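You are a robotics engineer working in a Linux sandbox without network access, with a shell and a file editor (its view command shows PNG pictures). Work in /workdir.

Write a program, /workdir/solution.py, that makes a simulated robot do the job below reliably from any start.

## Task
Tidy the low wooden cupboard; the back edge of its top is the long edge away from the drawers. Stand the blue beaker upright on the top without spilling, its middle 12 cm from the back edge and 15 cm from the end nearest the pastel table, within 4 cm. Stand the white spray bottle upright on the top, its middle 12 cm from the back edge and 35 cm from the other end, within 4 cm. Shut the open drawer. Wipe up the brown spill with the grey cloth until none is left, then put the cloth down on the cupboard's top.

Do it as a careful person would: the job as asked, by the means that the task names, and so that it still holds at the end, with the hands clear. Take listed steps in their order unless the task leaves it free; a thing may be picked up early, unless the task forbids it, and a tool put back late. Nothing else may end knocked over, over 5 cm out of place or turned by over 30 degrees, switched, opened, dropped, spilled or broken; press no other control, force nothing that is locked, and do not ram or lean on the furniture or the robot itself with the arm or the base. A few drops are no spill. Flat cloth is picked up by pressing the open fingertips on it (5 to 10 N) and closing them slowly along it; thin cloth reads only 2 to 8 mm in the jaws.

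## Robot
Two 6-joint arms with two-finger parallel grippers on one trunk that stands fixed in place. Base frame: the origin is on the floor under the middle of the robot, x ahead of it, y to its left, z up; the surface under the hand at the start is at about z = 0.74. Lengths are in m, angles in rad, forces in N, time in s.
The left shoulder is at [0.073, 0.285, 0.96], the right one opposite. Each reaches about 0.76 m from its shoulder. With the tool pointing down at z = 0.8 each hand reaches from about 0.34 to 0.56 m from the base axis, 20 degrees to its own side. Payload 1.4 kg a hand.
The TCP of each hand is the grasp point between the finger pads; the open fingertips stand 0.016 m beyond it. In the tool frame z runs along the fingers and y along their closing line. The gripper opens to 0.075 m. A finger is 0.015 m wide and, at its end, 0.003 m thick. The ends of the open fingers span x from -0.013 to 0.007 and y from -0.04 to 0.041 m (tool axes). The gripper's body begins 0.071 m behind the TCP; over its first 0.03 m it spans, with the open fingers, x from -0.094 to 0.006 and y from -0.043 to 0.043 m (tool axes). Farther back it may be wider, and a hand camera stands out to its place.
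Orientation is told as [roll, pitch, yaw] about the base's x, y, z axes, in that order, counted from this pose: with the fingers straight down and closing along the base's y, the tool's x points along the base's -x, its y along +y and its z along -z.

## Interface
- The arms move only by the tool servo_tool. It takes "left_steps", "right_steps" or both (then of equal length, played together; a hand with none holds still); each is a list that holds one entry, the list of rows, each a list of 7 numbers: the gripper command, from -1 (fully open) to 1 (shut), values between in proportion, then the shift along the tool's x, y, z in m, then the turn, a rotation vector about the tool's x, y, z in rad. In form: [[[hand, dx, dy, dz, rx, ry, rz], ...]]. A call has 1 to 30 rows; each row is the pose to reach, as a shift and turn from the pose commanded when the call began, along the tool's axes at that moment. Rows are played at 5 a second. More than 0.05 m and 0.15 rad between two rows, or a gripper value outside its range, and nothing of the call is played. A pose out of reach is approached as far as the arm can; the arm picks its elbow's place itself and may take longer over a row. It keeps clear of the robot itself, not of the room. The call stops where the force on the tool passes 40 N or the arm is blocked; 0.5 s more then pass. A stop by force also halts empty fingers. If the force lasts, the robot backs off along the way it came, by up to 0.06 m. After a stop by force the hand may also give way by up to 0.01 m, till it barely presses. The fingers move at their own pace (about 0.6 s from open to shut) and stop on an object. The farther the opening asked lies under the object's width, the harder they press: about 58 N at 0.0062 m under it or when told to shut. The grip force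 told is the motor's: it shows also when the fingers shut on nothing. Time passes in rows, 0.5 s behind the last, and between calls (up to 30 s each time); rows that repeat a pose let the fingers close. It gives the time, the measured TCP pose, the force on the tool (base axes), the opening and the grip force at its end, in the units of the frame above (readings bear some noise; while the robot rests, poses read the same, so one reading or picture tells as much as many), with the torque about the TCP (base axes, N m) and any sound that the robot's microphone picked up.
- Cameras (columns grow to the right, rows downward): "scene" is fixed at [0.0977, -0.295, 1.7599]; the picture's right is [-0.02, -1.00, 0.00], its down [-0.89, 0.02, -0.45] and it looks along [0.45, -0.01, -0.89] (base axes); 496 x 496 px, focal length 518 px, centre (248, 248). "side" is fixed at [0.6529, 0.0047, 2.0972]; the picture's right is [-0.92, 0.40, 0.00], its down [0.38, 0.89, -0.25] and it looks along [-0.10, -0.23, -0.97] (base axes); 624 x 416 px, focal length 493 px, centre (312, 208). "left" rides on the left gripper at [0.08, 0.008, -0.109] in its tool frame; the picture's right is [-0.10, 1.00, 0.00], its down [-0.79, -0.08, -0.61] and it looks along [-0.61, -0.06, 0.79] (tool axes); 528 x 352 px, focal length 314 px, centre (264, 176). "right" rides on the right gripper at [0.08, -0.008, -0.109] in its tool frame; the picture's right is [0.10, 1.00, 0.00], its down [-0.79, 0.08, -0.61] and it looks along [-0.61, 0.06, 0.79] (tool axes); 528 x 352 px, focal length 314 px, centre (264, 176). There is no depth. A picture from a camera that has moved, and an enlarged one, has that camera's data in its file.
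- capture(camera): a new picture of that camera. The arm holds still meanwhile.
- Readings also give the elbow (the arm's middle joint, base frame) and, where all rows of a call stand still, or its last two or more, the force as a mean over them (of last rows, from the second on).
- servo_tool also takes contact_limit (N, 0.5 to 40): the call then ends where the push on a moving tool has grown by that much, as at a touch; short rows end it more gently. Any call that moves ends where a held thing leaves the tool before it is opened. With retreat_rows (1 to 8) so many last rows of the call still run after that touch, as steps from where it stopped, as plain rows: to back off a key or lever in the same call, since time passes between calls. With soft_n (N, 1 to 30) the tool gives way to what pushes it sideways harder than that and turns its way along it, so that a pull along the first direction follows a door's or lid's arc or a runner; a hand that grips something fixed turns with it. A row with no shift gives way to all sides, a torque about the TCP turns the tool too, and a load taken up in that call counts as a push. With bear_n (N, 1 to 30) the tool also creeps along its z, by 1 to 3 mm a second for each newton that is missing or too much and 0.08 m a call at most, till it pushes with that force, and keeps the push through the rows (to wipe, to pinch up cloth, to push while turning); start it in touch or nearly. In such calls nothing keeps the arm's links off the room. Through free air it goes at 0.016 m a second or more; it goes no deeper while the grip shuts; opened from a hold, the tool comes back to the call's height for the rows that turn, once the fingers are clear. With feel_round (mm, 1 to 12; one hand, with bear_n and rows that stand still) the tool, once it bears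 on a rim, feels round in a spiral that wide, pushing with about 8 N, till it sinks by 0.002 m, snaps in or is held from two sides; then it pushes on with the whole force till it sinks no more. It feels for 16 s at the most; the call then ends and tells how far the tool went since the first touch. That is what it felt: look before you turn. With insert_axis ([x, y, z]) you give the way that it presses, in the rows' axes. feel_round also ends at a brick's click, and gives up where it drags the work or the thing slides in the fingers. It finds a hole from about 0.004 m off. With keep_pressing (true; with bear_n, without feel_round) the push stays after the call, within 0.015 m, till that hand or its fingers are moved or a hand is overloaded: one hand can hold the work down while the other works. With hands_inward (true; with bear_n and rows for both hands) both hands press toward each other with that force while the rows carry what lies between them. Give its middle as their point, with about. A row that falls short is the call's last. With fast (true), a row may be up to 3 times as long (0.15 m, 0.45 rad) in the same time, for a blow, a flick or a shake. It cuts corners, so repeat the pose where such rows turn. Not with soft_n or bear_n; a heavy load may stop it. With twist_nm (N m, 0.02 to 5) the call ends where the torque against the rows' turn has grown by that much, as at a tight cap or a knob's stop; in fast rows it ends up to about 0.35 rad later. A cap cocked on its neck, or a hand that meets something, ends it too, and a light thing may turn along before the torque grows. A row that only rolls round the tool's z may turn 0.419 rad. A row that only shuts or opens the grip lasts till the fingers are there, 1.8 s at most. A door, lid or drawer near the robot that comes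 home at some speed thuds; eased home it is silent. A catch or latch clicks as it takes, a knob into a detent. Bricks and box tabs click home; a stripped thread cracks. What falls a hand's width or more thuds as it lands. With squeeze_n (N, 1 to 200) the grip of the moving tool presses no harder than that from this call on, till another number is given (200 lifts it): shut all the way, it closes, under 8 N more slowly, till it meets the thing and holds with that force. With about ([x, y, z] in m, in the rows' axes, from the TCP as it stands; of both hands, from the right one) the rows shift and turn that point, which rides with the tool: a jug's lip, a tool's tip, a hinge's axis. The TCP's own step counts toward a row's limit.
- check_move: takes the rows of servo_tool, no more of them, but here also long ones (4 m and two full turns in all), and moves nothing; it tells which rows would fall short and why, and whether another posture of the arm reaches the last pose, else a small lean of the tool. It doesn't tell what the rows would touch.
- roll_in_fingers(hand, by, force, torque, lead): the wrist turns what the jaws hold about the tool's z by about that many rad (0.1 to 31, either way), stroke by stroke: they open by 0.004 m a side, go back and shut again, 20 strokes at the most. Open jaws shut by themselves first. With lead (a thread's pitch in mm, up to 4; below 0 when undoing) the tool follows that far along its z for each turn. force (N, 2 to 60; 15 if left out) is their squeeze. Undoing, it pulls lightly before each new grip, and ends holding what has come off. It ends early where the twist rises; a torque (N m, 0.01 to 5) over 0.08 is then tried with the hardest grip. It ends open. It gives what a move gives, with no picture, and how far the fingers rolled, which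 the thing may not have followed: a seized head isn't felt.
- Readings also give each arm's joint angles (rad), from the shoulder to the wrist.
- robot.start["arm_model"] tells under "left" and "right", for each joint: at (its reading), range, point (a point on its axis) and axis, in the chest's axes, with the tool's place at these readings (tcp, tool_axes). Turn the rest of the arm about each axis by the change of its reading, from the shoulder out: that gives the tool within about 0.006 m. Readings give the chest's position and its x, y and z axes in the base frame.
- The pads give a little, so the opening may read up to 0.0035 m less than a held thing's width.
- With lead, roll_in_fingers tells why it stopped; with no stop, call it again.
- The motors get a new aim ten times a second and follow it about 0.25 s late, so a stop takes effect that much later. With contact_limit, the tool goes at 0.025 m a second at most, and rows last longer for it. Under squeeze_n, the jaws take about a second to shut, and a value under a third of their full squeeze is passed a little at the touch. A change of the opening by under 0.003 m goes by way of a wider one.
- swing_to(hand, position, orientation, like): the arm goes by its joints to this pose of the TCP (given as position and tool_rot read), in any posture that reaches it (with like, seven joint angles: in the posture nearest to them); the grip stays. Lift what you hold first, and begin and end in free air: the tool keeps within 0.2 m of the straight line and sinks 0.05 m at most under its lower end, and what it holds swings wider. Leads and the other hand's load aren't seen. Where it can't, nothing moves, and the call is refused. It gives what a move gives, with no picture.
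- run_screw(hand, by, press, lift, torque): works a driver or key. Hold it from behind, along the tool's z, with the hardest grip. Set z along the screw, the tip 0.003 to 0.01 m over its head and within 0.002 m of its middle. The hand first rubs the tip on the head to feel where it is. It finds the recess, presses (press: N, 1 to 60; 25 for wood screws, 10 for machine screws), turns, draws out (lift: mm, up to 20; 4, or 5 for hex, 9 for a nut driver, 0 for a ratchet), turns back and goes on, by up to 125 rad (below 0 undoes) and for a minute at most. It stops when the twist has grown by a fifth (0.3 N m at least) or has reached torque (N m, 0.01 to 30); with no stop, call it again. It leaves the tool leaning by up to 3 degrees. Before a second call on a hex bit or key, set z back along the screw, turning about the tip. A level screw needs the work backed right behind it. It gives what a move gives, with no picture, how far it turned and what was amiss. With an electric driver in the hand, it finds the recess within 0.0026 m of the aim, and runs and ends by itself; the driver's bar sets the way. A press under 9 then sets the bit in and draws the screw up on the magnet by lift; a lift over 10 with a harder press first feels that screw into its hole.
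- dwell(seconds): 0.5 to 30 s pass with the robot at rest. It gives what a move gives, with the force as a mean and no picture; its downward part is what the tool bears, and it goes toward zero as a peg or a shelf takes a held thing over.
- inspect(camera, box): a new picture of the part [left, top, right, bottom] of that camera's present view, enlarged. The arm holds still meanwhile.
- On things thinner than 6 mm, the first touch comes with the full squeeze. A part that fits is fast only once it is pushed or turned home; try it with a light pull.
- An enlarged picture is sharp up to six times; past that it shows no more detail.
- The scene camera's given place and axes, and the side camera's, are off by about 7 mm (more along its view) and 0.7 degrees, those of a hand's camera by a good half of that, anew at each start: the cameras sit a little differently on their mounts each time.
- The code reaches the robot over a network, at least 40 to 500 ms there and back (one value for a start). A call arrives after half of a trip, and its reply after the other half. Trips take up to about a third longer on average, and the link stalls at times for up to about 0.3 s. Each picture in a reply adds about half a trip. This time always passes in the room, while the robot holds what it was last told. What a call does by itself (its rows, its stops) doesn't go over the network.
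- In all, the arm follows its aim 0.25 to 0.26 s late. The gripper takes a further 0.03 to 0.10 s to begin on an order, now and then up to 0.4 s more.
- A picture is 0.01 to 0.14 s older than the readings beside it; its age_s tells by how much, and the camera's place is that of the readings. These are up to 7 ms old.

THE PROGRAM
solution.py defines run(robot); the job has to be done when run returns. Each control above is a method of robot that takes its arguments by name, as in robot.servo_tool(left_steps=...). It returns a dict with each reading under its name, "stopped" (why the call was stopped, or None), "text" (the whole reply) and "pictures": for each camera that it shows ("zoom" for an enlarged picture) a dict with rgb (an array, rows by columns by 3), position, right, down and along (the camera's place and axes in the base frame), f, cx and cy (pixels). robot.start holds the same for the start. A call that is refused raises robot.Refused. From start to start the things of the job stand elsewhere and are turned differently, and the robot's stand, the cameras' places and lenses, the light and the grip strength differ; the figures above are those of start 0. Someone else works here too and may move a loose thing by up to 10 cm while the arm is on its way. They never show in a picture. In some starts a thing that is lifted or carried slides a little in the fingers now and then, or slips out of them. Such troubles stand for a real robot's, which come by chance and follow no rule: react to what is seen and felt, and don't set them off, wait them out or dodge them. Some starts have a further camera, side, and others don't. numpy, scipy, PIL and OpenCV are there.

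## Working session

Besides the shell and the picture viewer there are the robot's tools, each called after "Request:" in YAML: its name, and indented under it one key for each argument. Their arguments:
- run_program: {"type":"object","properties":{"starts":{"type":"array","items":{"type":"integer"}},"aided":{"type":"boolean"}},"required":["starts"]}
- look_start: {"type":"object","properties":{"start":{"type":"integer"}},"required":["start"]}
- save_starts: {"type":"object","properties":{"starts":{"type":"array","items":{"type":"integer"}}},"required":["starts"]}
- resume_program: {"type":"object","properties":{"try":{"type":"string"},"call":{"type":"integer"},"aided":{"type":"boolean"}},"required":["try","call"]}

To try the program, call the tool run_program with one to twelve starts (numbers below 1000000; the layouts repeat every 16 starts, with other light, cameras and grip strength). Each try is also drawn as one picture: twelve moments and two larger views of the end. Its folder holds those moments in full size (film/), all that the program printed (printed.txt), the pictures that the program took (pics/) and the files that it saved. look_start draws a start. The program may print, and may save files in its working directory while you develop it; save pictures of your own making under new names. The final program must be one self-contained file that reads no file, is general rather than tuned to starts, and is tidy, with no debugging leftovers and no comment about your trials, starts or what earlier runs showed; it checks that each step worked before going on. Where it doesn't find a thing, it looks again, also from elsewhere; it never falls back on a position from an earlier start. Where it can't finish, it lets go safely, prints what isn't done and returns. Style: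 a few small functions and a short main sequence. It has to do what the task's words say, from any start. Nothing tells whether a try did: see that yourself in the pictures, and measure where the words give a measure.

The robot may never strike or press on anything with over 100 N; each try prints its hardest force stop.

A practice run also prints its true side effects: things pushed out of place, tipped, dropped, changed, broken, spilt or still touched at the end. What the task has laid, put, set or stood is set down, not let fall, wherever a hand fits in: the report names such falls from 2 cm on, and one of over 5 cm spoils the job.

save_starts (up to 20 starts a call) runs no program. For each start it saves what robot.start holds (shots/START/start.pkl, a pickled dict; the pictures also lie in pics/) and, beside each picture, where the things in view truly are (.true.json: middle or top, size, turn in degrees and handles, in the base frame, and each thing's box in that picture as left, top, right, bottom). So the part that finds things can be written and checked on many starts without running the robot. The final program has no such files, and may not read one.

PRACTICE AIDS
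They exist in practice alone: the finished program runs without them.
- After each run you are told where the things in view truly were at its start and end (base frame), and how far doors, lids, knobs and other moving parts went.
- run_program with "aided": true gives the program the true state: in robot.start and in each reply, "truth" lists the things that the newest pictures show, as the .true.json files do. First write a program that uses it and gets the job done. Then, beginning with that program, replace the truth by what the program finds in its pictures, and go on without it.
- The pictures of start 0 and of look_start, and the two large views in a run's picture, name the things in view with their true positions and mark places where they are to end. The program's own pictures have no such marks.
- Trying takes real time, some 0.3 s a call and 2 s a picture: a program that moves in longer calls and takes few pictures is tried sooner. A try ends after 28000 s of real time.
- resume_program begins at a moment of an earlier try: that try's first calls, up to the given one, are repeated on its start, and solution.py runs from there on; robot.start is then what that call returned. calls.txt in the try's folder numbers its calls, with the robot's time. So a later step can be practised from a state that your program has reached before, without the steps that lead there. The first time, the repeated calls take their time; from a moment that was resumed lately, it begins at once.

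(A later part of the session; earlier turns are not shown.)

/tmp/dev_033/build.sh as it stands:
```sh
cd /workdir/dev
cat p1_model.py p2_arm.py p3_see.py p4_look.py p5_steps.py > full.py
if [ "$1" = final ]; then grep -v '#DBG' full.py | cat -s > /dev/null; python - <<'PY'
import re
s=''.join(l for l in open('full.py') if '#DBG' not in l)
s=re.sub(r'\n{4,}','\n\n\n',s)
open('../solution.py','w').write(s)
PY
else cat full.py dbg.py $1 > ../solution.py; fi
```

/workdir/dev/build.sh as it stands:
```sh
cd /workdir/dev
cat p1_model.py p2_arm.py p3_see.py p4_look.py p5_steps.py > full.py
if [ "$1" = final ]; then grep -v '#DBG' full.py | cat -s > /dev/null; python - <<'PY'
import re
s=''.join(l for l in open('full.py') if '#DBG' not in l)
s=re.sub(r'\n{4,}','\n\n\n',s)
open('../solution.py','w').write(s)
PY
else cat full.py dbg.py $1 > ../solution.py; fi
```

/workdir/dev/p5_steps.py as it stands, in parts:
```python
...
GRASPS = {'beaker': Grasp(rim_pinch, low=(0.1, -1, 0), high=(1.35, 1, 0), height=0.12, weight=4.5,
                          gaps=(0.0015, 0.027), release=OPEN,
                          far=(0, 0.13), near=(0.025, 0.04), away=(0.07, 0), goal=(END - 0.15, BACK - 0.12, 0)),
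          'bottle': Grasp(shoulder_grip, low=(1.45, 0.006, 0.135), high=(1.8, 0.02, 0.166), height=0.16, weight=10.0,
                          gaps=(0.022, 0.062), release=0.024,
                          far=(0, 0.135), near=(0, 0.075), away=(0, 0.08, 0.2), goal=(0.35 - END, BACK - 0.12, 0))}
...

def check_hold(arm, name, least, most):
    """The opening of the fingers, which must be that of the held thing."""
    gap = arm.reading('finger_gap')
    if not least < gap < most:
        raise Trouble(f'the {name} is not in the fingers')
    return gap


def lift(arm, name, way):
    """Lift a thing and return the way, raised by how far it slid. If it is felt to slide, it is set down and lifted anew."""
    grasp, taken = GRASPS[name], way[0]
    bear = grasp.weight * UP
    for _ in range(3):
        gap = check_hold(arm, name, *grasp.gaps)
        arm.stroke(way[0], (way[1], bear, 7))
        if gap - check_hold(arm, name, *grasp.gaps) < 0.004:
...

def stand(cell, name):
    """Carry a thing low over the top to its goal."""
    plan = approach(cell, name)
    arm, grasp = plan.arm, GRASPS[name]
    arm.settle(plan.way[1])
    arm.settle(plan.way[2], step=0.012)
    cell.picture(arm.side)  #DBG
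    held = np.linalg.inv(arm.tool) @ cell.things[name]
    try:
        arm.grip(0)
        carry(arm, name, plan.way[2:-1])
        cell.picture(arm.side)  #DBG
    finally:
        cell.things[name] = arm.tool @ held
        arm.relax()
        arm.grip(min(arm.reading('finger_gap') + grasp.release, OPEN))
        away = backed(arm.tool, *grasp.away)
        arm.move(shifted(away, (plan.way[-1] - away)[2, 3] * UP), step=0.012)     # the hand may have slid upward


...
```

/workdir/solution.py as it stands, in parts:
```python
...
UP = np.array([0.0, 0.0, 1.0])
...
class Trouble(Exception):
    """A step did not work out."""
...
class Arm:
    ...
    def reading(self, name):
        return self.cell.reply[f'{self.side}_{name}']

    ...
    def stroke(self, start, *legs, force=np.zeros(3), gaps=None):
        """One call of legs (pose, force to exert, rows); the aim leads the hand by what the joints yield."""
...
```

```bash
cd /workdir; for s in 190 10 160; do echo == $s; grep -n -B7 -A1 "TROUBLE" runs/050_start$s/trace.txt | cut -c1-260 | head -30; done; grep -n -i -B3 -A2 "refus\|farther" runs/050_start190/calls.txt | cut -c1-400 | head -30
```

```text
== 190
78-    r 1 t 102.6 [0.7148, -0.6023, 0.8948] err [-0. -1.  0.] F [-5.3, 3.3, 0.9] gap 0.0747 q [-0.6   1.36  0.72 -0.48  0.79 -0.02] lag [  4. -28.  29. -13.   3.  -2.]   
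79-PIC 16 right []
80-    r 1 t 105.0 [0.7161, -0.5998, 0.8968] err [1. 2. 2.] F [-3.3, 2.4, 1.3] gap 0.0444 q [-0.59  1.37  0.72 -0.48  0.79 -0.02] lag [  7. -24.  22. -16.  10.   4.]   
81-    r 7 t 108.3 [0.7158, -0.5973, 0.9018] err [  1.   4. -18.] F [-5.2, 2.4, 0.5] gap 0.0405 q [-0.59  1.35  0.72 -0.44  0.79 -0.01] lag [  9.  92.  76. 171.   4.   9.]  stopped in row 7 (right hand): the arm was blocked; the commanded pose is now the measu
82-    r 1 t 109.7 [0.7164, -0.5991, 0.9019] err [ 1. -2.  0.] F [-1.4, 1.0, -0.8] gap 0.0405 q [-0.59  1.36  0.69 -0.43  0.8  -0.01] lag [ 1. -9. -4. -2.  9.  3.]   ['stops so far: 1']
83-    r 1 t 111.7 [0.7158, -0.5987, 0.901] err [ 0. -1. -1.] F [-1.2, -0.6, 0.8] gap 0.0644 q [-0.59  1.36  0.69 -0.43  0.8  -0.  ] lag [  1. -10.  -0.  -2.  13.   7.]   ['stops so far: 1']
84-    r 7 t 113.9 [0.6438, -0.6235, 0.8988] err [ 6. -9.  3.] F [7.4, -4.6, -1.4] gap 0.0644 q [-0.69  1.09  1.02 -0.17  0.87 -0.24] lag [ -3.  26. -85.  53.  14.   4.]   ['stops so far: 1']
85:TROUBLE row 1 steps farther than a row can; nothing moved
86-    r 30 t 121.0 [-0.0378, -0.6436, 1.1647] err [  52. -138.   17.] F [1.4, -0.1, 0.3] gap 0.0754 q [-1.93 -0.37  1.78  0.58  0.19 -0.05] lag [ -5.  17. -36.   6.  12.  -5.]   ['stops so far: 1']
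--
112-    r 7 t 155.4 [0.7107, -0.6013, 0.8965] err [ 1. -1.  2.] F [1.8, -2.2, 0.2] gap 0.0754 q [-0.58  1.28  0.94 -0.68  0.66  0.02] lag [ -0.  -6.   2. -24.  -6.  24.]   ['stops so far: 1']
113-PIC 23 right []
114-    r 1 t 157.8 [0.7114, -0.5994, 0.8975] err [1. 1. 3.] F [-3.7, 2.4, 1.8] gap 0.0427 q [-0.58  1.28  0.94 -0.68  0.67  0.01] lag [  2.  -6.  -1. -28.   1.  21.]   ['stops so far: 1']
115-    r 7 t 161.0 [0.7094, -0.5992, 0.9005] err [ -1.   1. -19.] F [-3.8, 2.5, -0.1] gap 0.0408 q [-0.58  1.25  0.95 -0.61  0.67  0.01] lag [ -0. 107.  54. 201.   3.  21.]  stopped in row 7 (right hand): the arm was blocked; the commanded pose is now the mea
116-    r 1 t 162.4 [0.7093, -0.5988, 0.9006] err [-0.  0.  0.] F [-9.7, 5.9, -2.5] gap 0.0413 q [-0.58  1.25  0.94 -0.61  0.68  0.01] lag [ -0. -10.   7. -19.   4.   8.]   ['stops so far: 2']
117-    r 1 t 163.7 [0.7112, -0.5996, 0.9088] err [ 2. -0.  8.] F [-6.5, 3.2, 0.7] gap 0.065 q [-0.58  1.25  0.94 -0.65  0.68  0.  ] lag [ -0.  -8.   7. -61.  -1.   4.]   ['stops so far: 2']
118-    r 7 t 165.9 [0.638, -0.6107, 0.9002] err [ 6. -3.  7.] F [9.7, -5.8, -4.4] gap 0.065 q [-0.66  0.98  1.37 -0.61  0.74 -0.19] lag [   2.   10.    4. -106.   -4.   10.]   ['stops so far: 2']
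119:TROUBLE row 1 steps farther than a row can; nothing moved
120-    r 30 t 173.0 [-0.0404, -0.6444, 1.1599] err [  49. -139.   13.] F [-1.5, -2.7, 1.1] gap 0.0749 q [-1.92 -0.4   1.86  0.5   0.16 -0.04] lag [ -5.   9. -33.   9.  10.  -8.]   ['stops so far: 2']
--
148-    r 1 t 210.0 [0.7036, -0.599, 0.8892] err [ 0. -0.  1.] F [-5.0, 3.0, 2.4] gap 0.0749 q [-0.61  1.35  0.81 -0.6   0.85  0.01] lag [  2. -21.  16. -32. -10.  33.]   ['stops so far: 2']
149-PIC 30 right []
150-    r 1 t 212.3 [0.7049, -0.5966, 0.8898] err [1. 2. 2.] F [-6.5, 4.3, 1.5] gap 0.0428 q [-0.61  1.36  0.8  -0.6   0.86  0.  ] lag [  6. -16.   7. -30.  -3.  26.]   ['stops so far: 2']
151-    r 7 t 215.5 [0.703, -0.596, 0.8924] err [ -0.   3. -21.] F [-4.4, 2.6, 0.2] gap 0.041 q [-0.61  1.33  0.81 -0.54  0.86 -0.  ] lag [  6.  97.  59. 170.  -4.  21.]  stopped in row 7 (right hand): the arm was blocked; the commanded pose is now the measure
152-    r 1 t 216.9 [0.7027, -0.5954, 0.8915] err [-0.  1. -1.] F [-9.7, 7.1, 0.9] gap 0.0405 q [-0.61  1.34  0.8  -0.53  0.87 -0.02] lag [  2. -13.   3. -20.   5.  17.]   ['stops so far: 3']
153-    r 1 t 218.9 [0.7028, -0.5939, 0.8912] err [-0.  2. -1.] F [-0.3, 0.1, -0.3] gap 0.0646 q [-0.61  1.33  0.8  -0.53  0.87 -0.01] lag [  4. -15.   6. -20.   9.  21.]   ['stops so far: 3']
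154-    r 7 t 221.1 [0.6292, -0.6194, 0.8852] err [ 4. -5. -2.] F [7.9, -6.8, -2.6] gap 0.0646 q [-0.71  1.09  1.08 -0.21  0.96 -0.31] lag [ -3.  26. -65.  17.  19.  20.]   ['stops so far: 3']
155:TROUBLE row 1 steps farther than a row can; nothing moved
156-    r 30 t 228.2 [-0.0537, -0.6187, 1.1674] err [  36. -114.   20.] F [0.0, -1.9, 3.3] gap 0.0746 q [-1.99 -0.44  1.82  0.6   0.17 -0.06] lag [-11.  12. -35.   8.  13.  -4.]   ['stops so far: 3']
== 10
80-PIC 16 right []
81-    r 1 t 107.5 [0.7633, -0.3872, 0.926] err [ 2. -1.  1.] F [-2.5, 0.2, 1.0] gap 0.0466 q [ 0.06  1.32  0.84 -0.77 -0.85 -0.13] lag [  2. -15.  13.  -3.  -9.  10.]   
82-    r 7 t 110.6 [0.7646, -0.3887, 0.9642] err [ 3. -2. 14.] F [4.7, -0.4, -0.9] gap 0.0325 q [ 0.06  1.26  0.84 -0.76 -0.85 -0.12] lag [ -1.  65.  58. 146. -30.  24.]  stopped in row 7 (right hand): the arm was blocked; the commanded pose is now the measure
83-SLID
84-    r 1 t 111.8 [0.7658, -0.3898, 0.9636] err [ 1. -1. -1.] F [-12.9, -0.1, 1.3] gap 0.0325 q [ 0.05  1.27  0.83 -0.76 -0.84 -0.13] lag [  2. -14.  14.  -5. -13.   6.]   ['stops so far: 1']
85-    r 1 t 112.9 [0.7668, -0.3904, 0.9648] err [ 2. -2.  1.] F [-6.1, -0.2, 0.3] gap 0.0567 q [ 0.05  1.28  0.82 -0.76 -0.83 -0.14] lag [ -0. -10.   8.  -7.  -2.  -5.]   ['stops so far: 1']
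86-    r 8 t 115.3 [0.718, -0.3365, 0.9125] err [ 7. -3. -4.] F [5.2, 1.1, -0.6] gap 0.0564 q [ 0.14  1.07  1.26 -0.72 -0.92  0.06] lag [ -5.   9.   7. -54.   6. -23.]   ['stops so far: 1']
87:TROUBLE row 1 steps farther than a row can; nothing moved
88-    r 29 t 122.1 [0.1533, -0.0606, 1.1563] err [1. 3. 9.] F [2.5, 0.6, 4.2] gap 0.0751 q [ 1.22 -0.74  1.98  0.74 -0.03  0.02] lag [ 16.   6. -19. -13. -31.  16.]   ['stops so far: 1']
--
113-    r 7 t 154.8 [0.7572, -0.3889, 0.9224] err [ 1. -2. -1.] F [-16.2, -1.2, 2.3] gap 0.0751 q [ 0.07  1.35  0.79 -0.74 -0.93 -0.14] lag [  9.  -5.   5. -26.  15. -34.]   ['stops so far: 1']
114-PIC 23 right []
115-    r 1 t 156.8 [0.7601, -0.3887, 0.927] err [ 3. -1.  3.] F [-3.0, 0.3, 1.0] gap 0.0444 q [ 0.07  1.36  0.75 -0.72 -0.93 -0.14] lag [  9.   7. -34. -10.  15. -27.]   ['stops so far: 1']
116-    r 7 t 159.9 [0.7614, -0.3867, 0.933] err [  5.   1. -16.] F [9.2, 0.7, -1.4] gap 0.0425 q [ 0.07  1.34  0.74 -0.67 -0.94 -0.12] lag [ 11. 128.   2. 169. -10.  -6.]  stopped in row 7 (right hand): the arm was blocked; the commanded pose is now the measu
117-    r 1 t 161.4 [0.7595, -0.3936, 0.9316] err [-2. -7. -1.] F [-9.4, 0.7, -0.2] gap 0.0421 q [ 0.06  1.34  0.75 -0.68 -0.95 -0.09] lag [  2. -12.  25. -46.   3.  -8.]   ['stops so far: 2']
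118-    r 1 t 162.5 [0.7602, -0.3946, 0.938] err [-1. -8.  5.] F [-5.6, 0.4, -0.2] gap 0.0663 q [ 0.06  1.34  0.74 -0.68 -0.95 -0.09] lag [  0. -15.  15. -48.   3.  -8.]   ['stops so far: 2']
119-    r 7 t 164.6 [0.7111, -0.3413, 0.9159] err [ 1. -9.  1.] F [8.4, 0.2, -1.8] gap 0.0663 q [ 0.15  1.06  1.17 -0.49 -1.04  0.23] lag [ -2.  -2.  19. -81.   9. -27.]   ['stops so far: 2']
120:TROUBLE row 1 steps farther than a row can; nothing moved
121-    r 29 t 171.3 [0.1541, -0.0598, 1.1567] err [2. 4. 9.] F [0.8, 0.1, 4.3] gap 0.0751 q [ 1.21 -0.73  1.97  0.74 -0.02  0.01] lag [  6.  17. -30.  -6. -16.   7.]   ['stops so far: 2']
--
148-PIC 30 right []
149-    r 1 t 205.7 [0.7469, -0.3918, 0.9247] err [1. 0. 1.] F [-7.7, -0.5, 1.5] gap 0.0459 q [ 0.07  1.32  0.85 -0.81 -0.97 -0.16] lag [  3. -21.  35. -48.  10. -25.]   ['stops so far: 2']
150-    r 7 t 208.8 [0.7489, -0.392, 0.9536] err [3. 0. 5.] F [7.9, 0.1, -1.5] gap 0.0294 q [ 0.07  1.27  0.85 -0.77 -0.97 -0.15] lag [  2.  68.  69. 107. -18. -13.]  stopped in row 7 (right hand): the arm was blocked; the commanded pose is now the measured on
151-SLID
152-    r 1 t 210.0 [0.7493, -0.3935, 0.9523] err [ 0. -2. -1.] F [-13.8, -1.0, 0.2] gap 0.0293 q [ 0.07  1.28  0.83 -0.75 -0.98 -0.14] lag [  1. -16.  26. -34.  -2. -21.]   ['stops so far: 3']
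153-    r 1 t 211.1 [0.7494, -0.3945, 0.9533] err [ 1. -3. -0.] F [-6.9, -0.1, -0.3] gap 0.0536 q [ 0.07  1.28  0.83 -0.75 -0.98 -0.13] lag [ -1. -16.  24. -32.  -4.  -9.]   ['stops so far: 3']
154-    r 8 t 213.4 [0.708, -0.3333, 0.9155] err [ 6. -2.  1.] F [13.1, 1.4, -3.3] gap 0.0533 q [ 0.17  1.07  1.18 -0.53 -1.08  0.21] lag [ -4.   3.  10. -81.  11. -34.]   ['stops so far: 3']
155:TROUBLE row 1 steps farther than a row can; nothing moved
156-    r 28 t 219.8 [0.1525, -0.0609, 1.1584] err [ 1.  3. 11.] F [-1.6, 0.4, 2.9] gap 0.0751 q [ 1.22 -0.74  1.97  0.75 -0.03  0.02] lag [ 18.  12. -31.  -3. -31.  17.]   ['stops so far: 3']
--
== 160
87-    r 1 t 123.6 [0.7694, -0.201, 0.9197] err [ 0.  0. -1.] F [3.2, 2.4, 0.3] gap 0.0751 q [ 0.31  1.35  0.76 -0.65 -0.83 -0.08] lag [-12.   5. -54.  28.  -7.   2.]   
88-PIC 16 right []
89-    r 1 t 126.1 [0.7691, -0.2022, 0.9194] err [ 0. -1. -1.] F [7.0, 2.5, 0.0] gap 0.0431 q [ 0.31  1.35  0.77 -0.68 -0.83 -0.08] lag [-12.   9. -47.   2.  -7.  -1.]   
90-    r 7 t 128.9 [0.7692, -0.2018, 0.9225] err [  0.  -0. -23.] F [8.5, 3.0, -0.9] gap 0.0431 q [ 0.31  1.33  0.77 -0.6  -0.83 -0.08] lag [-14. 121.   4. 211. -11.  -1.]  stopped in row 7 (right hand): the arm was blocked; the commanded pose is now the measu
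91-    r 1 t 130.3 [0.766, -0.1985, 0.9215] err [-3.  3. -1.] F [12.1, 4.1, -1.8] gap 0.0429 q [ 0.32  1.32  0.81 -0.67 -0.83 -0.09] lag [ -6.  -3. -10. -42. -11. -12.]   ['stops so far: 1']
92-    r 1 t 131.6 [0.7657, -0.198, 0.9215] err [-3.  4. -1.] F [7.4, 2.7, -2.3] gap 0.067 q [ 0.32  1.32  0.82 -0.68 -0.83 -0.09] lag [ -6.  -5.  -3. -49.  -9. -12.]   ['stops so far: 1']
93-    r 8 t 134.1 [0.6921, -0.1549, 0.9046] err [ -4.   4. -10.] F [7.3, 3.1, -2.6] gap 0.067 q [ 0.42  1.01  1.3  -0.57 -0.91  0.14] lag [ -6.   7.  11. -80.   8. -21.]   ['stops so far: 1']
94:TROUBLE row 1 steps farther than a row can; nothing moved
95-    r 24 t 140.0 [0.1947, -0.0851, 1.1547] err [-2.  1.  7.] F [-1.3, 1.0, -1.6] gap 0.075 q [ 1.03 -0.75  1.98  0.75 -0.04  0.01] lag [ 35.   0. -17.  -1. -40.   7.]   ['stops so far: 1']
--
121-    r 1 t 176.0 [0.7616, -0.2071, 0.9221] err [-0.  0.  1.] F [-16.1, -5.2, 3.6] gap 0.075 q [ 0.32  1.33  0.84 -0.77 -0.86 -0.13] lag [  6. -29.  61. -39.  -1.  -9.]   ['stops so far: 1']
122-PIC 23 right []
123-    r 1 t 178.6 [0.7626, -0.2065, 0.9232] err [1. 1. 3.] F [-6.4, -1.5, 2.0] gap 0.0399 q [ 0.32  1.34  0.83 -0.76 -0.86 -0.13] lag [  6. -24.  51. -37.   3.  -9.]   ['stops so far: 1']
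124-    r 7 t 181.4 [0.7622, -0.2056, 0.9252] err [  0.   2. -20.] F [6.9, 1.9, -1.7] gap 0.0399 q [ 0.32  1.32  0.84 -0.74 -0.85 -0.12] lag [  6.  96. 109. 128. -13.  -6.]  stopped in row 7 (right hand): the arm was blocked; the commanded pose is now the meas
125-    r 1 t 182.9 [0.7631, -0.2065, 0.925] err [ 1. -1. -0.] F [-12.5, -3.4, 1.5] gap 0.0399 q [ 0.31  1.32  0.83 -0.72 -0.85 -0.12] lag [  3. -25.  49. -15.  -1.  -2.]   ['stops so far: 2']
126-    r 1 t 184.2 [0.7651, -0.2077, 0.9339] err [ 3. -2.  9.] F [-4.5, -1.0, 0.6] gap 0.0641 q [ 0.31  1.32  0.82 -0.74 -0.85 -0.12] lag [  1. -23.  31. -33.  -1.  -3.]   ['stops so far: 2']
127-    r 7 t 186.5 [0.7059, -0.1691, 0.9157] err [ 9. -3.  4.] F [7.4, 2.9, -2.9] gap 0.0641 q [ 0.4   1.05  1.22 -0.59 -0.94  0.13] lag [ -4.   0.  15. -56.   7. -13.]   ['stops so far: 2']
128:TROUBLE row 1 steps farther than a row can; nothing moved
129-    r 27 t 193.3 [0.1969, -0.085, 1.1544] err [-0.  1.  7.] F [-1.0, 2.1, 4.0] gap 0.0751 q [ 1.02 -0.75  1.98  0.75 -0.02  0.01] lag [ 18.   3. -17.  -3. -24.  10.]   ['stops so far: 2']
--
159-PIC 30 right []
160-    r 1 t 233.7 [0.7538, -0.2021, 0.9136] err [2. 1. 2.] F [4.4, 1.5, -0.3] gap 0.0445 q [ 0.34  1.36  0.82 -0.78 -0.93 -0.14] lag [  4. -12.  25. -36.   8. -19.]   ['stops so far: 2']
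161-    r 7 t 236.0 [0.7543, -0.2025, 0.9378] err [2. 1. 2.] F [17.6, 6.1, -13.6] gap 0.0445 q [ 0.34  1.31  0.84 -0.79 -0.93 -0.14] lag [  2.  82.  82.  91.  -8. -15.]   ['stops so far: 2']
162-    r 24 t 238.9 [0.6997, -0.2965, 1.0458] err [ 61.  81. 135.] F [-4.1, -0.7, 0.9] gap 0.0 q [ 0.04  0.78  1.7  -1.34 -0.12 -0.01] lag [ 377. -109. -116.  -70. -876. -117.]  stopped in row 10 (right hand): the held thing left the tool; the commanded pose 
163-    r 1 t 239.9 [0.7047, -0.2963, 1.0485] err [5. 0. 3.] F [-5.5, -0.6, 2.4] gap 0.0 q [ 0.04  0.8   1.67 -1.32 -0.12 -0.01] lag [  4.  -5.   2. -17.  -3. -14.]   ['stops so far: 2']
164-    r 1 t 241.2 [0.7056, -0.2963, 1.0482] err [6. 0. 2.] F [-2.8, -0.3, 1.8] gap 0.0241 q [ 0.04  0.8   1.67 -1.31 -0.12 -0.  ] lag [  6.  -5.  -1. -10.  -5. -12.]   ['stops so far: 2']
165-    r 14 t 244.7 [0.6529, -0.2903, 0.9239] err [20. -1. 21.] F [0.6, 0.0, 0.3] gap 0.0241 q [ 0.05  0.88  1.98 -1.53 -0.14  0.02] lag [  3. -33. -52.  48.  -6. -10.]   ['stops so far: 2']
166:TROUBLE the bottle is not in the fingers
167-    r 30 t 252.1 [0.2041, -0.0935, 1.1346] err [  7.  -7. -13.] F [1.0, -1.7, -0.3] gap 0.0748 q [ 0.96 -0.77  2.05  0.74 -0.01  0.08] lag [-18.  -8.  12.  -2.  16.   6.]   ['stops so far: 2']
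--
```

```bash
cd /workdir/dev; cat > e.py <<'E'
s=open('p5_steps.py').read()
a=s.index("def check_hold"); b=s.index("def stand(cell")
s=s[:a]+'''def check_hold(arm, name, least, most):
    if not least < arm.reading('finger_gap') < most:
        raise Trouble(f'the {name} is not in the fingers')


def carry(arm, name, way):
    """Lift, carry and set down in one call: the loaded arm hangs so far under its aim that at a halt it counts as blocked."""
    taken, lifted, halfway, over, goal = way
    bear, gaps = GRASPS[name].weight * UP, GRASPS[name].gaps
    check_hold(arm, name, *gaps)
    arm.stroke(taken, (lifted, bear, 6), (halfway, bear, 8), (over, bear, 8), (goal, 0 * UP, 8))
    check_hold(arm, name, *gaps)


'''+s[b:]
open('p5_steps.py','w').write(s)
E
python e.py; bash build.sh; python -m py_compile ../solution.py && echo ok; grep -n -B8 -A2 "TROUBLE the beaker" ../runs/050_start67/trace.txt | cut -c1-250; grep -n "plan beaker\|sight beaker" ../runs/050_start67/trace.txt | cut -c1-200
```

```text
ok
40-    r 1 t 50.8 [0.5267, -0.4956, 0.8628] err [ 1. -1.  1.] F [-0.9, 0.4, 1.9] gap 0.0749 q [-0.4   0.73  1.32  0.64  0.04 -0.08] lag [ 11. -12. -14.   6.  13.   5.]   
41-PIC 7 right []
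42-    r 1 t 53.3 [0.5278, -0.4954, 0.8618] err [ 2. -1. -0.] F [-1.2, 0.2, 1.8] gap 0.0049 q [-0.4   0.73  1.32  0.64  0.04 -0.08] lag [ 11.  -8. -16.   2.  13.   5.]   
43-    r 7 t 55.7 [0.5234, -0.4963, 0.8714] err [ -3.  -2. -16.] F [-1.1, 0.0, -7.0] gap 0.0049 q [-0.4   0.73  1.28  0.71  0.02 -0.08] lag [11. 39. 23. 15. -1.  1.]   
44-    r 24 t 58.8 [0.4703, -0.5651, 0.893] err [61. 43. 31.] F [-2.0, 1.9, -0.6] gap 0.0 q [-0.58  0.59  1.44  0.61  0.03 -0.08] lag [ 164.    2. -149.   79.   -1.   15.]  stopped in row 11 (right hand): the held thing left the tool; the commanded p
45-    r 1 t 60.0 [0.4672, -0.5678, 0.8894] err [-3. -3. -4.] F [-4.0, 2.7, -0.7] gap 0.0 q [-0.58  0.59  1.45  0.61  0.02 -0.08] lag [ 5. -7. -8.  4.  9.  0.]   
46-    r 1 t 61.7 [0.4661, -0.5694, 0.8895] err [-4. -4. -4.] F [-1.3, 1.7, 0.3] gap 0.0742 q [-0.58  0.59  1.45  0.61  0.02 -0.08] lag [ 3. -7. -8.  4.  4. -2.]   
47-    r 4 t 63.6 [0.4616, -0.5719, 0.9139] err [ -4.  -2. -18.] F [2.4, -1.5, -1.8] gap 0.0742 q [-0.59  0.59  1.34  0.75  0.   -0.08] lag [ 5. 16.  6. -7.  3.  1.]   
48:TROUBLE the beaker is not in the fingers
49-    r 13 t 67.4 [0.2676, -0.4431, 1.1563] err [-2.  0.  9.] F [0.7, 2.3, 0.9] gap 0.0742 q [-0.59 -0.76  1.98  0.75 -0.02 -0.  ] lag [ 10.  -7. -19.   2. -17.  -5.]   
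50-PIC 8 scene []
--
75-    r 6 t 98.6 [0.5194, -0.4501, 0.8653] err [3. 2. 3.] F [-3.9, 2.3, 1.4] gap 0.0742 q [-0.31  0.63  1.47  0.59 -0.04  0.09] lag [ 5. -5.  5.  0. 12.  6.]   
76-    r 1 t 100.0 [0.5187, -0.4507, 0.8633] err [2. 1. 1.] F [-4.4, 1.1, -0.2] gap 0.0742 q [-0.31  0.63  1.48  0.58 -0.04  0.09] lag [ 8. -5.  5. -4. 11. 12.]   
77-PIC 14 right []
78-    r 1 t 102.4 [0.5169, -0.4526, 0.862] err [ 0. -1. -0.] F [-2.1, 1.4, 1.1] gap 0.0048 q [-0.31  0.63  1.48  0.57 -0.05  0.09] lag [ 7. -5.  9. -6.  4.  6.]   
79-    r 7 t 105.1 [0.5247, -0.4538, 0.8925] err [ 8. -2.  5.] F [7.2, -2.3, 0.2] gap 0.0 q [-0.32  0.6   1.42  0.63 -0.04  0.09] lag [ 3. 14. 25. -5. 19. 10.]   
80-    r 1 t 106.5 [0.526, -0.4542, 0.8936] err [ 1. -0.  1.] F [-1.6, 0.1, 0.2] gap 0.0 q [-0.31  0.6   1.42  0.63 -0.04  0.09] lag [ 6. -5.  6. -3. 12.  6.]  stopped in row 1 (right hand): the held thing left the tool; the commanded pose is now the
81-    r 1 t 108.4 [0.526, -0.4542, 0.8937] err [ 1. -0.  1.] F [-0.2, -0.7, -0.3] gap 0.0753 q [-0.31  0.6   1.42  0.63 -0.04  0.09] lag [ 0.  0.  0. -2.  0.  0.]   
82-    r 4 t 110.2 [0.5257, -0.4577, 0.9244] err [-0. -4. -8.] F [-2.8, 0.1, -2.7] gap 0.0753 q [-0.32  0.6   1.29  0.77 -0.05  0.09] lag [ 0. 19. -3.  4.  2.  2.]   
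83:TROUBLE the beaker is not in the fingers
84-    r 14 t 114.3 [0.2674, -0.4434, 1.1545] err [-2. -0.  7.] F [-0.6, -1.6, 5.1] gap 0.0753 q [-0.61 -0.77  2.    0.73  0.    0.  ] lag [ -7. -23.   4. -19.   5.   2.]   
85-PIC 15 scene []
20:plan beaker left -1.3309 [-0.0005 -0.0013  0.      0.3262  0.1459  0.    ] turn 71 room [-1.2] elbow [0.24 0.24 0.24 0.24 0.24 0.24 0.24 0.24]
21:plan beaker right 0.03 [ 0.0002 -0.001   0.      0.4497 -0.5173  0.    ] turn 110 room [0.1074] elbow [1.27 1.23 1.29 1.22 1.4  1.48 1.54 1.34]
26:sight beaker 0.72 [-0.0018  0.0133 -0.0025] [ 0.3 -1.2  0.7] 
27:plan beaker right 0.03 [ 0.0003  0.0007  0.      0.4499 -0.4844  0.    ] turn 111 room [0.1074] elbow [1.32 1.28 1.34 1.27 1.45 1.53 1.59 1.4 ]
35:sight beaker 0.76 [ 0.0006 -0.0026  0.001 ] [ 1.2 -1.6  0.8] 
36:plan beaker right 0.03 [ 0.001   0.0005  0.      0.4504 -0.8844  0.    ] turn 111 room [0.1074] elbow [1.31 1.27 1.32 1.26 1.44 1.52 1.58 1.39]
57:plan beaker left -1.3309 [-0.0035  0.0025  0.      0.3272 -0.044   0.    ] turn 70 room [-1.2] elbow [0.24 0.24 0.24 0.24 0.24 0.24 0.24 0.24]
58:plan beaker right 0.03 [ 0.0012 -0.0018  0.      0.4487 -0.1204  0.    ] turn 107 room [0.1074] elbow [1.44 1.42 1.48 1.42 1.49 1.52 1.58 1.39]
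63:sight beaker 0.72 [ 0.0011  0.0049 -0.0017] [ 1.3 -2.5 -0.5] 
64:plan beaker right 0.03 [-0.0003  0.      0.      0.4494 -0.0154  0.    ] turn 108 room [0.1074] elbow [1.46 1.44 1.49 1.43 1.5  1.54 1.59 1.4 ]
71:sight beaker 0.77 [ 0.001  -0.0006  0.0018] [ 1.2 -1.6 -3.2] 
72:plan beaker right 0.03 [0.0003 0.0011 0.     0.45   0.0732 0.    ] turn 108 room [0.1074] elbow [1.45 1.43 1.48 1.42 1.49 1.52 1.58 1.39]
92:plan beaker left -1.3309 [ 0.0016 -0.0023  0.      0.3241  0.9327  0.    ] turn 74 room [-1.2] elbow [0.24 0.24 0.24 0.24 0.24 0.24 0.24 0.24]
93:plan beaker right 0.03 [-0.0008 -0.0018  0.      0.4507  0.7844  0.    ] turn 112 room [0.1074] elbow [1.48 1.46 1.52 1.46 1.51 1.52 1.58 1.39]
98:sight beaker 0.66 [-0.0034 -0.0032 -0.0038] [-0.1  1.8 -7.3] 
99:plan beaker right 0.03 [ 0.0005 -0.0002  0.      0.4506  0.9496  0.    ] turn 112 room [0.1074] elbow [1.5  1.49 1.54 1.48 1.53 1.54 1.6  1.41]
106:sight beaker 0.72 [0.0003 0.0006 0.0032] [-0.2  1.7 -5.7] 
107:plan beaker right 0.03 [ 0.     -0.0001  0.      0.4495  0.9946  0.    ] turn 112 room [0.1074] elbow [1.49 1.47 1.53 1.47 1.52 1.53 1.59 1.4 ]
```

Request:
run_program:
  starts: [10,26,138,170,186,67,191,160,190,144]

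```text
start 10: the program ran to its end; ended at 302 s after 146 calls; force stops 0; side effects: none; picture: runs/051_start10/film.png
truly, at the start (base frame, m): water beaker middle [0.631, -0.565, 0.805], turned -62.0 degrees; low cupboard top top [0.506, -0.435, 0.74], turned -135.0 degrees; cleaning spray middle [0.772, -0.385, 0.875], turned 63.0 degrees; top low cupboard drawer middle [0.371, -0.301, 0.355], slid to 0.1 (shut 0.0, open 0.365); dusting rag middle [0.637, -0.173, 0.743]; sponge middle [0.366, -0.511, 0.756]; right low cupboard door middle [0.181, -0.425, 0.61], turned to 0.0 degrees (shut 0.0, open 108.0)
truly, at the end (base frame, m): water beaker middle [0.383, -0.733, 0.805], turned -91.0 degrees; low cupboard top top [0.506, -0.435, 0.74], turned -135.0 degrees; cleaning spray middle [0.673, -0.444, 0.875], turned 96.0 degrees; top low cupboard drawer middle [0.442, -0.371, 0.355], slid to -0.0 (shut 0.0, open 0.365); dusting rag middle [0.59, -0.213, 0.754]
truly, parts that move: top low cupboard drawer slides from 0 (shut) to 365 (open) mm: 100 at the start, -0 to 100 on the way, -0 at the end; right low cupboard door turns from 0 (shut) to 108 (open) degrees: 0 at the start, 0 to 0 on the way, 0 at the end; cleaning spray trigger turns from 0 (shut) to 20 (open) degrees: -0 at the start, -0 to -0 on the way, -0 at the end; left low cupboard door turns from 0 (shut) to 108 (open) degrees: 0 at the start, 0 to 0 on the way, 0 at the end
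Done: stand the beaker at its place
Done: stand the bottle at its place
Done: shut the drawer
Done: wipe up the spill and put the cloth down

start 26: the program ran to its end; ended at 345 s after 171 calls; force stops 0; side effects: none; picture: runs/051_start26/film.png
truly, at the start (base frame, m): water beaker middle [0.631, -0.565, 0.805], turned -62.0 degrees; low cupboard top top [0.506, -0.435, 0.74], turned -135.0 degrees; cleaning spray middle [0.772, -0.385, 0.875], turned 63.0 degrees; top low cupboard drawer middle [0.371, -0.301, 0.355], slid to 0.1 (shut 0.0, open 0.365); dusting rag middle [0.637, -0.173, 0.743]; sponge middle [0.366, -0.511, 0.756]; right low cupboard door middle [0.181, -0.425, 0.61], turned to 0.0 degrees (shut 0.0, open 108.0)
truly, at the end (base frame, m): water beaker middle [0.385, -0.716, 0.805], turned -91.0 degrees; low cupboard top top [0.506, -0.435, 0.74], turned -135.0 degrees; cleaning spray middle [0.665, -0.442, 0.875], turned 105.0 degrees; top low cupboard drawer middle [0.442, -0.371, 0.355], slid to 0.0004 (shut 0.0, open 0.365); dusting rag middle [0.592, -0.208, 0.756]
truly, parts that move: top low cupboard drawer slides from 0 (shut) to 365 (open) mm: 100 at the start, 0.4 to 100 on the way, 0.4 at the end; right low cupboard door turns from 0 (shut) to 108 (open) degrees: 0 at the start, 0 to 0 on the way, 0 at the end; cleaning spray trigger turns from 0 (shut) to 20 (open) degrees: -0 at the start, -0 to -0 on the way, -0 at the end; left low cupboard door turns from 0 (shut) to 108 (open) degrees: 0 at the start, 0 to 0 on the way, 0 at the end; bottom low cupboard drawer slides from 0 (shut) to 365 (open) mm: 0 at the start, 0 to 0 on the way, 0 at the end
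Trouble: the beaker is not in the fingers
Done: stand the beaker at its place
Done: stand the bottle at its place
Done: shut the drawer
Done: wipe up the spill and put the cloth down

start 138: the program ran to its end; ended at 283 s after 150 calls; force stops 0; side effects: none; picture: runs/051_start138/film.png
truly, at the start (base frame, m): water beaker middle [0.632, -0.565, 0.805], turned -62.0 degrees; low cupboard top top [0.506, -0.435, 0.74], turned -135.0 degrees; cleaning spray middle [0.772, -0.385, 0.875], turned 63.0 degrees; top low cupboard drawer middle [0.371, -0.3, 0.355], slid to 0.1 (shut 0.0, open 0.365); dusting rag middle [0.637, -0.172, 0.743]; sponge middle [0.366, -0.51, 0.756]; right low cupboard door middle [0.181, -0.425, 0.61], turned to 0.0 degrees (shut 0.0, open 108.0); left low cupboard door middle [0.496, -0.11, 0.61], turned to 0.0 degrees (shut 0.0, open 108.0); spare rice jar middle [-0.065, -0.843, 0.807], turned -135.0 degrees
truly, at the end (base frame, m): water beaker middle [0.376, -0.725, 0.805], turned -83.0 degrees; low cupboard top top [0.506, -0.435, 0.74], turned -135.0 degrees; cleaning spray middle [0.643, -0.454, 0.875], turned 78.0 degrees; top low cupboard drawer middle [0.442, -0.371, 0.355], slid to -0.0 (shut 0.0, open 0.365); dusting rag middle [0.605, -0.211, 0.756]
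truly, parts that move: top low cupboard drawer slides from 0 (shut) to 365 (open) mm: 100 at the start, -0 to 100 on the way, -0 at the end; right low cupboard door turns from 0 (shut) to 108 (open) degrees: 0 at the start, 0 to 0 on the way, 0 at the end; left low cupboard door turns from 0 (shut) to 108 (open) degrees: 0 at the start, 0 to 0 on the way, 0 at the end; cleaning spray trigger turns from 0 (shut) to 20 (open) degrees: -0 at the start, -0 to -0 on the way, -0 at the end
Done: stand the beaker at its place
Done: stand the bottle at its place
Done: shut the drawer
Done: wipe up the spill and put the cloth down

start 170: the program ran to its end; ended at 334 s after 154 calls; force stops 0; side effects: none; picture: runs/051_start170/film.png
truly, at the start (base frame, m): water beaker middle [0.632, -0.565, 0.805], turned -62.0 degrees; low cupboard top top [0.506, -0.435, 0.74], turned -135.0 degrees; cleaning spray middle [0.772, -0.385, 0.875], turned 63.0 degrees; top low cupboard drawer middle [0.371, -0.3, 0.355], slid to 0.1 (shut 0.0, open 0.365); dusting rag middle [0.637, -0.172, 0.743]; sponge middle [0.366, -0.51, 0.756]; right low cupboard door middle [0.181, -0.425, 0.61], turned to 0.0 degrees (shut 0.0, open 108.0); lid middle [-0.065, -0.843, 0.877], turned -135.0 degrees; spare rice jar middle [-0.065, -0.843, 0.807], turned -135.0 degrees
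truly, at the end (base frame, m): water beaker middle [0.363, -0.712, 0.805], turned -87.0 degrees; low cupboard top top [0.506, -0.435, 0.74], turned -135.0 degrees; cleaning spray middle [0.662, -0.43, 0.875], turned 111.0 degrees; top low cupboard drawer middle [0.442, -0.371, 0.355], slid to -0.0 (shut 0.0, open 0.365); dusting rag middle [0.601, -0.204, 0.753]
truly, parts that move: top low cupboard drawer slides from 0 (shut) to 365 (open) mm: 100 at the start, -0 to 100 on the way, -0 at the end; right low cupboard door turns from 0 (shut) to 108 (open) degrees: 0 at the start, 0 to 0 on the way, 0 at the end; cleaning spray trigger turns from 0 (shut) to 20 (open) degrees: -0 at the start, -0 to -0 on the way, -0 at the end; left low cupboard door turns from 0 (shut) to 108 (open) degrees: 0 at the start, 0 to 0 on the way, 0 at the end
Trouble: the beaker is not in the fingers
Done: stand the beaker at its place
Done: stand the bottle at its place
Done: shut the drawer
Done: wipe up the spill and put the cloth down

start 186: the program ran to its end; ended at 745 s after 285 calls; force stops 0; side effects: cleaner tipped; cleaner was dropped, not set down; cleaning spray was let fall 10 cm into its place; picture: runs/051_start186/film.png
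truly, at the start (base frame, m): water beaker middle [0.632, -0.565, 0.805], turned -62.0 degrees; low cupboard top top [0.506, -0.435, 0.74], turned -135.0 degrees; cleaning spray middle [0.772, -0.385, 0.875], turned 63.0 degrees; top low cupboard drawer middle [0.371, -0.3, 0.355], slid to 0.1 (shut 0.0, open 0.365); dusting rag middle [0.637, -0.172, 0.743]; sponge middle [0.366, -0.51, 0.756]; right low cupboard door middle [0.181, -0.425, 0.61], turned to 0.0 degrees (shut 0.0, open 108.0); spare rice jar middle [-0.065, -0.843, 0.807], turned -135.0 degrees; left low cupboard door middle [0.496, -0.11, 0.61], turned to 0.0 degrees (shut 0.0, open 108.0)
truly, at the end (base frame, m): water beaker middle [0.379, -0.716, 0.805], turned -82.0 degrees; low cupboard top top [0.506, -0.435, 0.74], turned -135.0 degrees; cleaning spray middle [0.888, -0.346, 0.767], turned 51.0 degrees; top low cupboard drawer middle [0.442, -0.371, 0.355], slid to -0.0 (shut 0.0, open 0.365); dusting rag middle [0.581, -0.223, 0.754]
truly, parts that move: top low cupboard drawer slides from 0 (shut) to 365 (open) mm: 100 at the start, -0 to 100 on the way, -0 at the end; right low cupboard door turns from 0 (shut) to 108 (open) degrees: 0 at the start, 0 to 0 on the way, 0 at the end; left low cupboard door turns from 0 (shut) to 108 (open) degrees: 0 at the start, 0 to 0 on the way, 0 at the end; cleaning spray trigger turns from 0 (shut) to 20 (open) degrees: -0 at the start, -0 to -0 on the way, -0 at the end
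Trouble: the bottle is not in the fingers
Trouble: the bottle is not to be seen
Trouble: the bottle is not to be seen
Trouble: the bottle is not to be seen
Trouble: the bottle is not to be seen
Trouble: the bottle is not to be seen
Trouble: the bottle is not to be seen
Trouble: the bottle is not to be seen
Trouble: the bottle is not to be seen
Trouble: the bottle is not to be seen
Trouble: the bottle is not to be seen
Trouble: the bottle is not to be seen
Trouble: the bottle is not to be seen
Trouble: the bottle is not to be seen
Done: stand the beaker at its place
Not done: stand the bottle at its place
Done: shut the drawer
Done: wipe up the spill and put the cloth down

start 67: the program ran to its end; ended at 339 s after 138 calls; force stops 0; side effects: none; picture: runs/051_start67/film.png
truly, at the start (base frame, m): water beaker middle [0.549, -0.459, 0.805], turned -172.0 degrees; low cupboard top top [0.576, -0.293, 0.74], turned -135.0 degrees; cleaning spray middle [0.816, -0.276, 0.875], turned 155.0 degrees; top low cupboard drawer middle [0.442, -0.159, 0.355], slid to 0.1 (shut 0.0, open 0.365); dusting rag middle [0.708, -0.031, 0.743]; sponge middle [0.337, -0.47, 0.756]
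truly, at the end (base frame, m): water beaker middle [0.431, -0.576, 0.805], turned -178.0 degrees; low cupboard top top [0.576, -0.293, 0.74], turned -135.0 degrees; cleaning spray middle [0.707, -0.303, 0.875], turned 168.0 degrees; top low cupboard drawer middle [0.513, -0.23, 0.355], slid to -0.0 (shut 0.0, open 0.365); dusting rag middle [0.659, -0.092, 0.755]
truly, parts that move: top low cupboard drawer slides from 0 (shut) to 365 (open) mm: 100 at the start, -0 to 100 on the way, -0 at the end; cleaning spray trigger turns from 0 (shut) to 20 (open) degrees: -0 at the start, -0 to -0 on the way, -0 at the end; right low cupboard door turns from 0 (shut) to 108 (open) degrees: 0 at the start, 0 to 0 on the way, 0 at the end; left low cupboard door turns from 0 (shut) to 108 (open) degrees: 0 at the start, 0 to 0 on the way, 0 at the end; bottom low cupboard drawer slides from 0 (shut) to 365 (open) mm: 0 at the start, 0 to 0 on the way, 0 at the end
Done: stand the beaker at its place
Done: stand the bottle at its place
Done: shut the drawer
Done: wipe up the spill and put the cloth down

start 191: the program ran to its end; ended at 282 s after 147 calls; force stops 0; side effects: none; picture: runs/051_start191/film.png
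truly, at the start (base frame, m): water beaker middle [0.245, -0.687, 0.805], turned 91.0 degrees; low cupboard top top [0.3, -0.515, 0.74], turned -180.0 degrees; cleaning spray middle [0.572, -0.639, 0.875], turned 17.0 degrees; top low cupboard drawer middle [0.3, -0.325, 0.355], slid to 0.1 (shut 0.0, open 0.365); dusting rag middle [0.578, -0.422, 0.743]; sponge middle [0.1, -0.525, 0.756]
truly, at the end (base frame, m): water beaker middle [0.005, -0.616, 0.805], turned 51.0 degrees; low cupboard top top [0.3, -0.515, 0.74], turned -180.0 degrees; cleaning spray middle [0.407, -0.613, 0.875], turned -47.0 degrees; top low cupboard drawer middle [0.3, -0.425, 0.355], slid to -0.0 (shut 0.0, open 0.365); dusting rag middle [0.567, -0.432, 0.755]
truly, parts that move: top low cupboard drawer slides from 0 (shut) to 365 (open) mm: 100 at the start, -0 to 100 on the way, -0 at the end; left low cupboard door turns from 0 (shut) to 108 (open) degrees: 0 at the start, 0 to 0 on the way, 0 at the end; cleaning spray trigger turns from 0 (shut) to 20 (open) degrees: -0 at the start, -0 to -0 on the way, -0 at the end; right low cupboard door turns from 0 (shut) to 108 (open) degrees: 0 at the start, 0 to 0 on the way, 0 at the end; bottom low cupboard drawer slides from 0 (shut) to 365 (open) mm: 0 at the start, 0 to 0 on the way, 0 at the end
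Done: stand the beaker at its place
Done: stand the bottle at its place
Done: shut the drawer
Done: wipe up the spill and put the cloth down

start 160: the program ran to its end; ended at 375 s after 158 calls; force stops 0; side effects: none; picture: runs/051_start160/film.png
truly, at the start (base frame, m): water beaker middle [0.464, -0.585, 0.805], turned 99.0 degrees; low cupboard top top [0.506, -0.364, 0.74], turned -135.0 degrees; cleaning spray middle [0.787, -0.207, 0.875], turned 121.0 degrees; top low cupboard drawer middle [0.371, -0.23, 0.355], slid to 0.1 (shut 0.0, open 0.365); dusting rag middle [0.637, -0.102, 0.743]; sponge middle [0.385, -0.421, 0.756]; lid middle [-0.065, -0.772, 0.877], turned -135.0 degrees; spare rice jar middle [-0.065, -0.772, 0.807], turned -135.0 degrees; left low cupboard door middle [0.496, -0.039, 0.61], turned to 0.0 degrees (shut 0.0, open 108.0); right low cupboard door middle [0.181, -0.355, 0.61], turned to 0.0 degrees (shut 0.0, open 108.0)
truly, at the end (base frame, m): water beaker middle [0.371, -0.645, 0.805], turned 82.0 degrees; low cupboard top top [0.506, -0.364, 0.74], turned -135.0 degrees; cleaning spray middle [0.664, -0.362, 0.875], turned 174.0 degrees; top low cupboard drawer middle [0.442, -0.301, 0.355], slid to -0.0 (shut 0.0, open 0.365); dusting rag middle [0.621, -0.14, 0.755]
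truly, parts that move: top low cupboard drawer slides from 0 (shut) to 365 (open) mm: 100 at the start, -0 to 100 on the way, -0 at the end; left low cupboard door turns from 0 (shut) to 108 (open) degrees: 0 at the start, 0 to 0 on the way, 0 at the end; right low cupboard door turns from 0 (shut) to 108 (open) degrees: 0 at the start, 0 to 0 on the way, 0 at the end; cleaning spray trigger turns from 0 (shut) to 20 (open) degrees: -0 at the start, -0 to -0 on the way, -0 at the end
Trouble: the bottle is not in the fingers
Done: stand the beaker at its place
Done: stand the bottle at its place
Done: shut the drawer
Done: wipe up the spill and put the cloth down

start 190: the program ran to its end; ended at 290 s after 130 calls; force stops 0; side effects: none; picture: runs/051_start190/film.png
truly, at the start (base frame, m): water beaker middle [0.157, -0.627, 0.805], turned 105.0 degrees; low cupboard top top [0.3, -0.515, 0.74], turned -180.0 degrees; cleaning spray middle [0.698, -0.602, 0.875], turned -131.0 degrees; top low cupboard drawer middle [0.3, -0.325, 0.355], slid to 0.1 (shut 0.0, open 0.365); dusting rag middle [0.578, -0.422, 0.743]; sponge middle [0.055, -0.47, 0.756]
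truly, at the end (base frame, m): water beaker middle [-0.006, -0.616, 0.805], turned 69.0 degrees; low cupboard top top [0.3, -0.515, 0.74], turned -180.0 degrees; cleaning spray middle [0.394, -0.621, 0.875], turned -159.0 degrees; top low cupboard drawer middle [0.3, -0.425, 0.355], slid to 0.0003 (shut 0.0, open 0.365); dusting rag middle [0.559, -0.445, 0.752]
truly, parts that move: top low cupboard drawer slides from 0 (shut) to 365 (open) mm: 100 at the start, 0.3 to 100 on the way, 0.3 at the end; right low cupboard door turns from 0 (shut) to 108 (open) degrees: 0 at the start, 0 to 0 on the way, 0 at the end; cleaning spray trigger turns from 0 (shut) to 20 (open) degrees: -0 at the start, -0 to -0 on the way, -0 at the end; left low cupboard door turns from 0 (shut) to 108 (open) degrees: 0 at the start, 0 to 0 on the way, 0 at the end
Done: stand the beaker at its place
Done: stand the bottle at its place
Done: shut the drawer
Done: wipe up the spill and put the cloth down

start 144: the program ran to its end; ended at 323 s after 167 calls; force stops 0; side effects: none; picture: runs/051_start144/film.png
truly, at the start (base frame, m): water beaker middle [0.464, -0.585, 0.805], turned 99.0 degrees; low cupboard top top [0.506, -0.364, 0.74], turned -135.0 degrees; cleaning spray middle [0.787, -0.206, 0.875], turned 121.0 degrees; top low cupboard drawer middle [0.371, -0.23, 0.355], slid to 0.1 (shut 0.0, open 0.365); dusting rag middle [0.637, -0.102, 0.743]; sponge middle [0.385, -0.421, 0.756]; lid middle [-0.065, -0.772, 0.877], turned -135.0 degrees; spare rice jar middle [-0.065, -0.772, 0.807], turned -135.0 degrees; right low cupboard door middle [0.181, -0.355, 0.61], turned to 0.0 degrees (shut 0.0, open 108.0)
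truly, at the end (base frame, m): water beaker middle [0.359, -0.643, 0.805], turned 99.0 degrees; low cupboard top top [0.506, -0.364, 0.74], turned -135.0 degrees; cleaning spray middle [0.654, -0.378, 0.875], turned 175.0 degrees; top low cupboard drawer middle [0.442, -0.3, 0.355], slid to -0.0 (shut 0.0, open 0.365); dusting rag middle [0.619, -0.151, 0.757]; sponge middle [0.385, -0.421, 0.756]
truly, parts that move: top low cupboard drawer slides from 0 (shut) to 365 (open) mm: 100 at the start, -0 to 100 on the way, -0 at the end; right low cupboard door turns from 0 (shut) to 108 (open) degrees: 0 at the start, 0 to 0 on the way, 0 at the end; cleaning spray trigger turns from 0 (shut) to 20 (open) degrees: -0 at the start, -0 to -0 on the way, -0 at the end; left low cupboard door turns from 0 (shut) to 108 (open) degrees: 0 at the start, 0 to 0 on the way, 0 at the end
Done: stand the beaker at its place
Done: stand the bottle at its place
Done: shut the drawer
Done: wipe up the spill and put the cloth down
```

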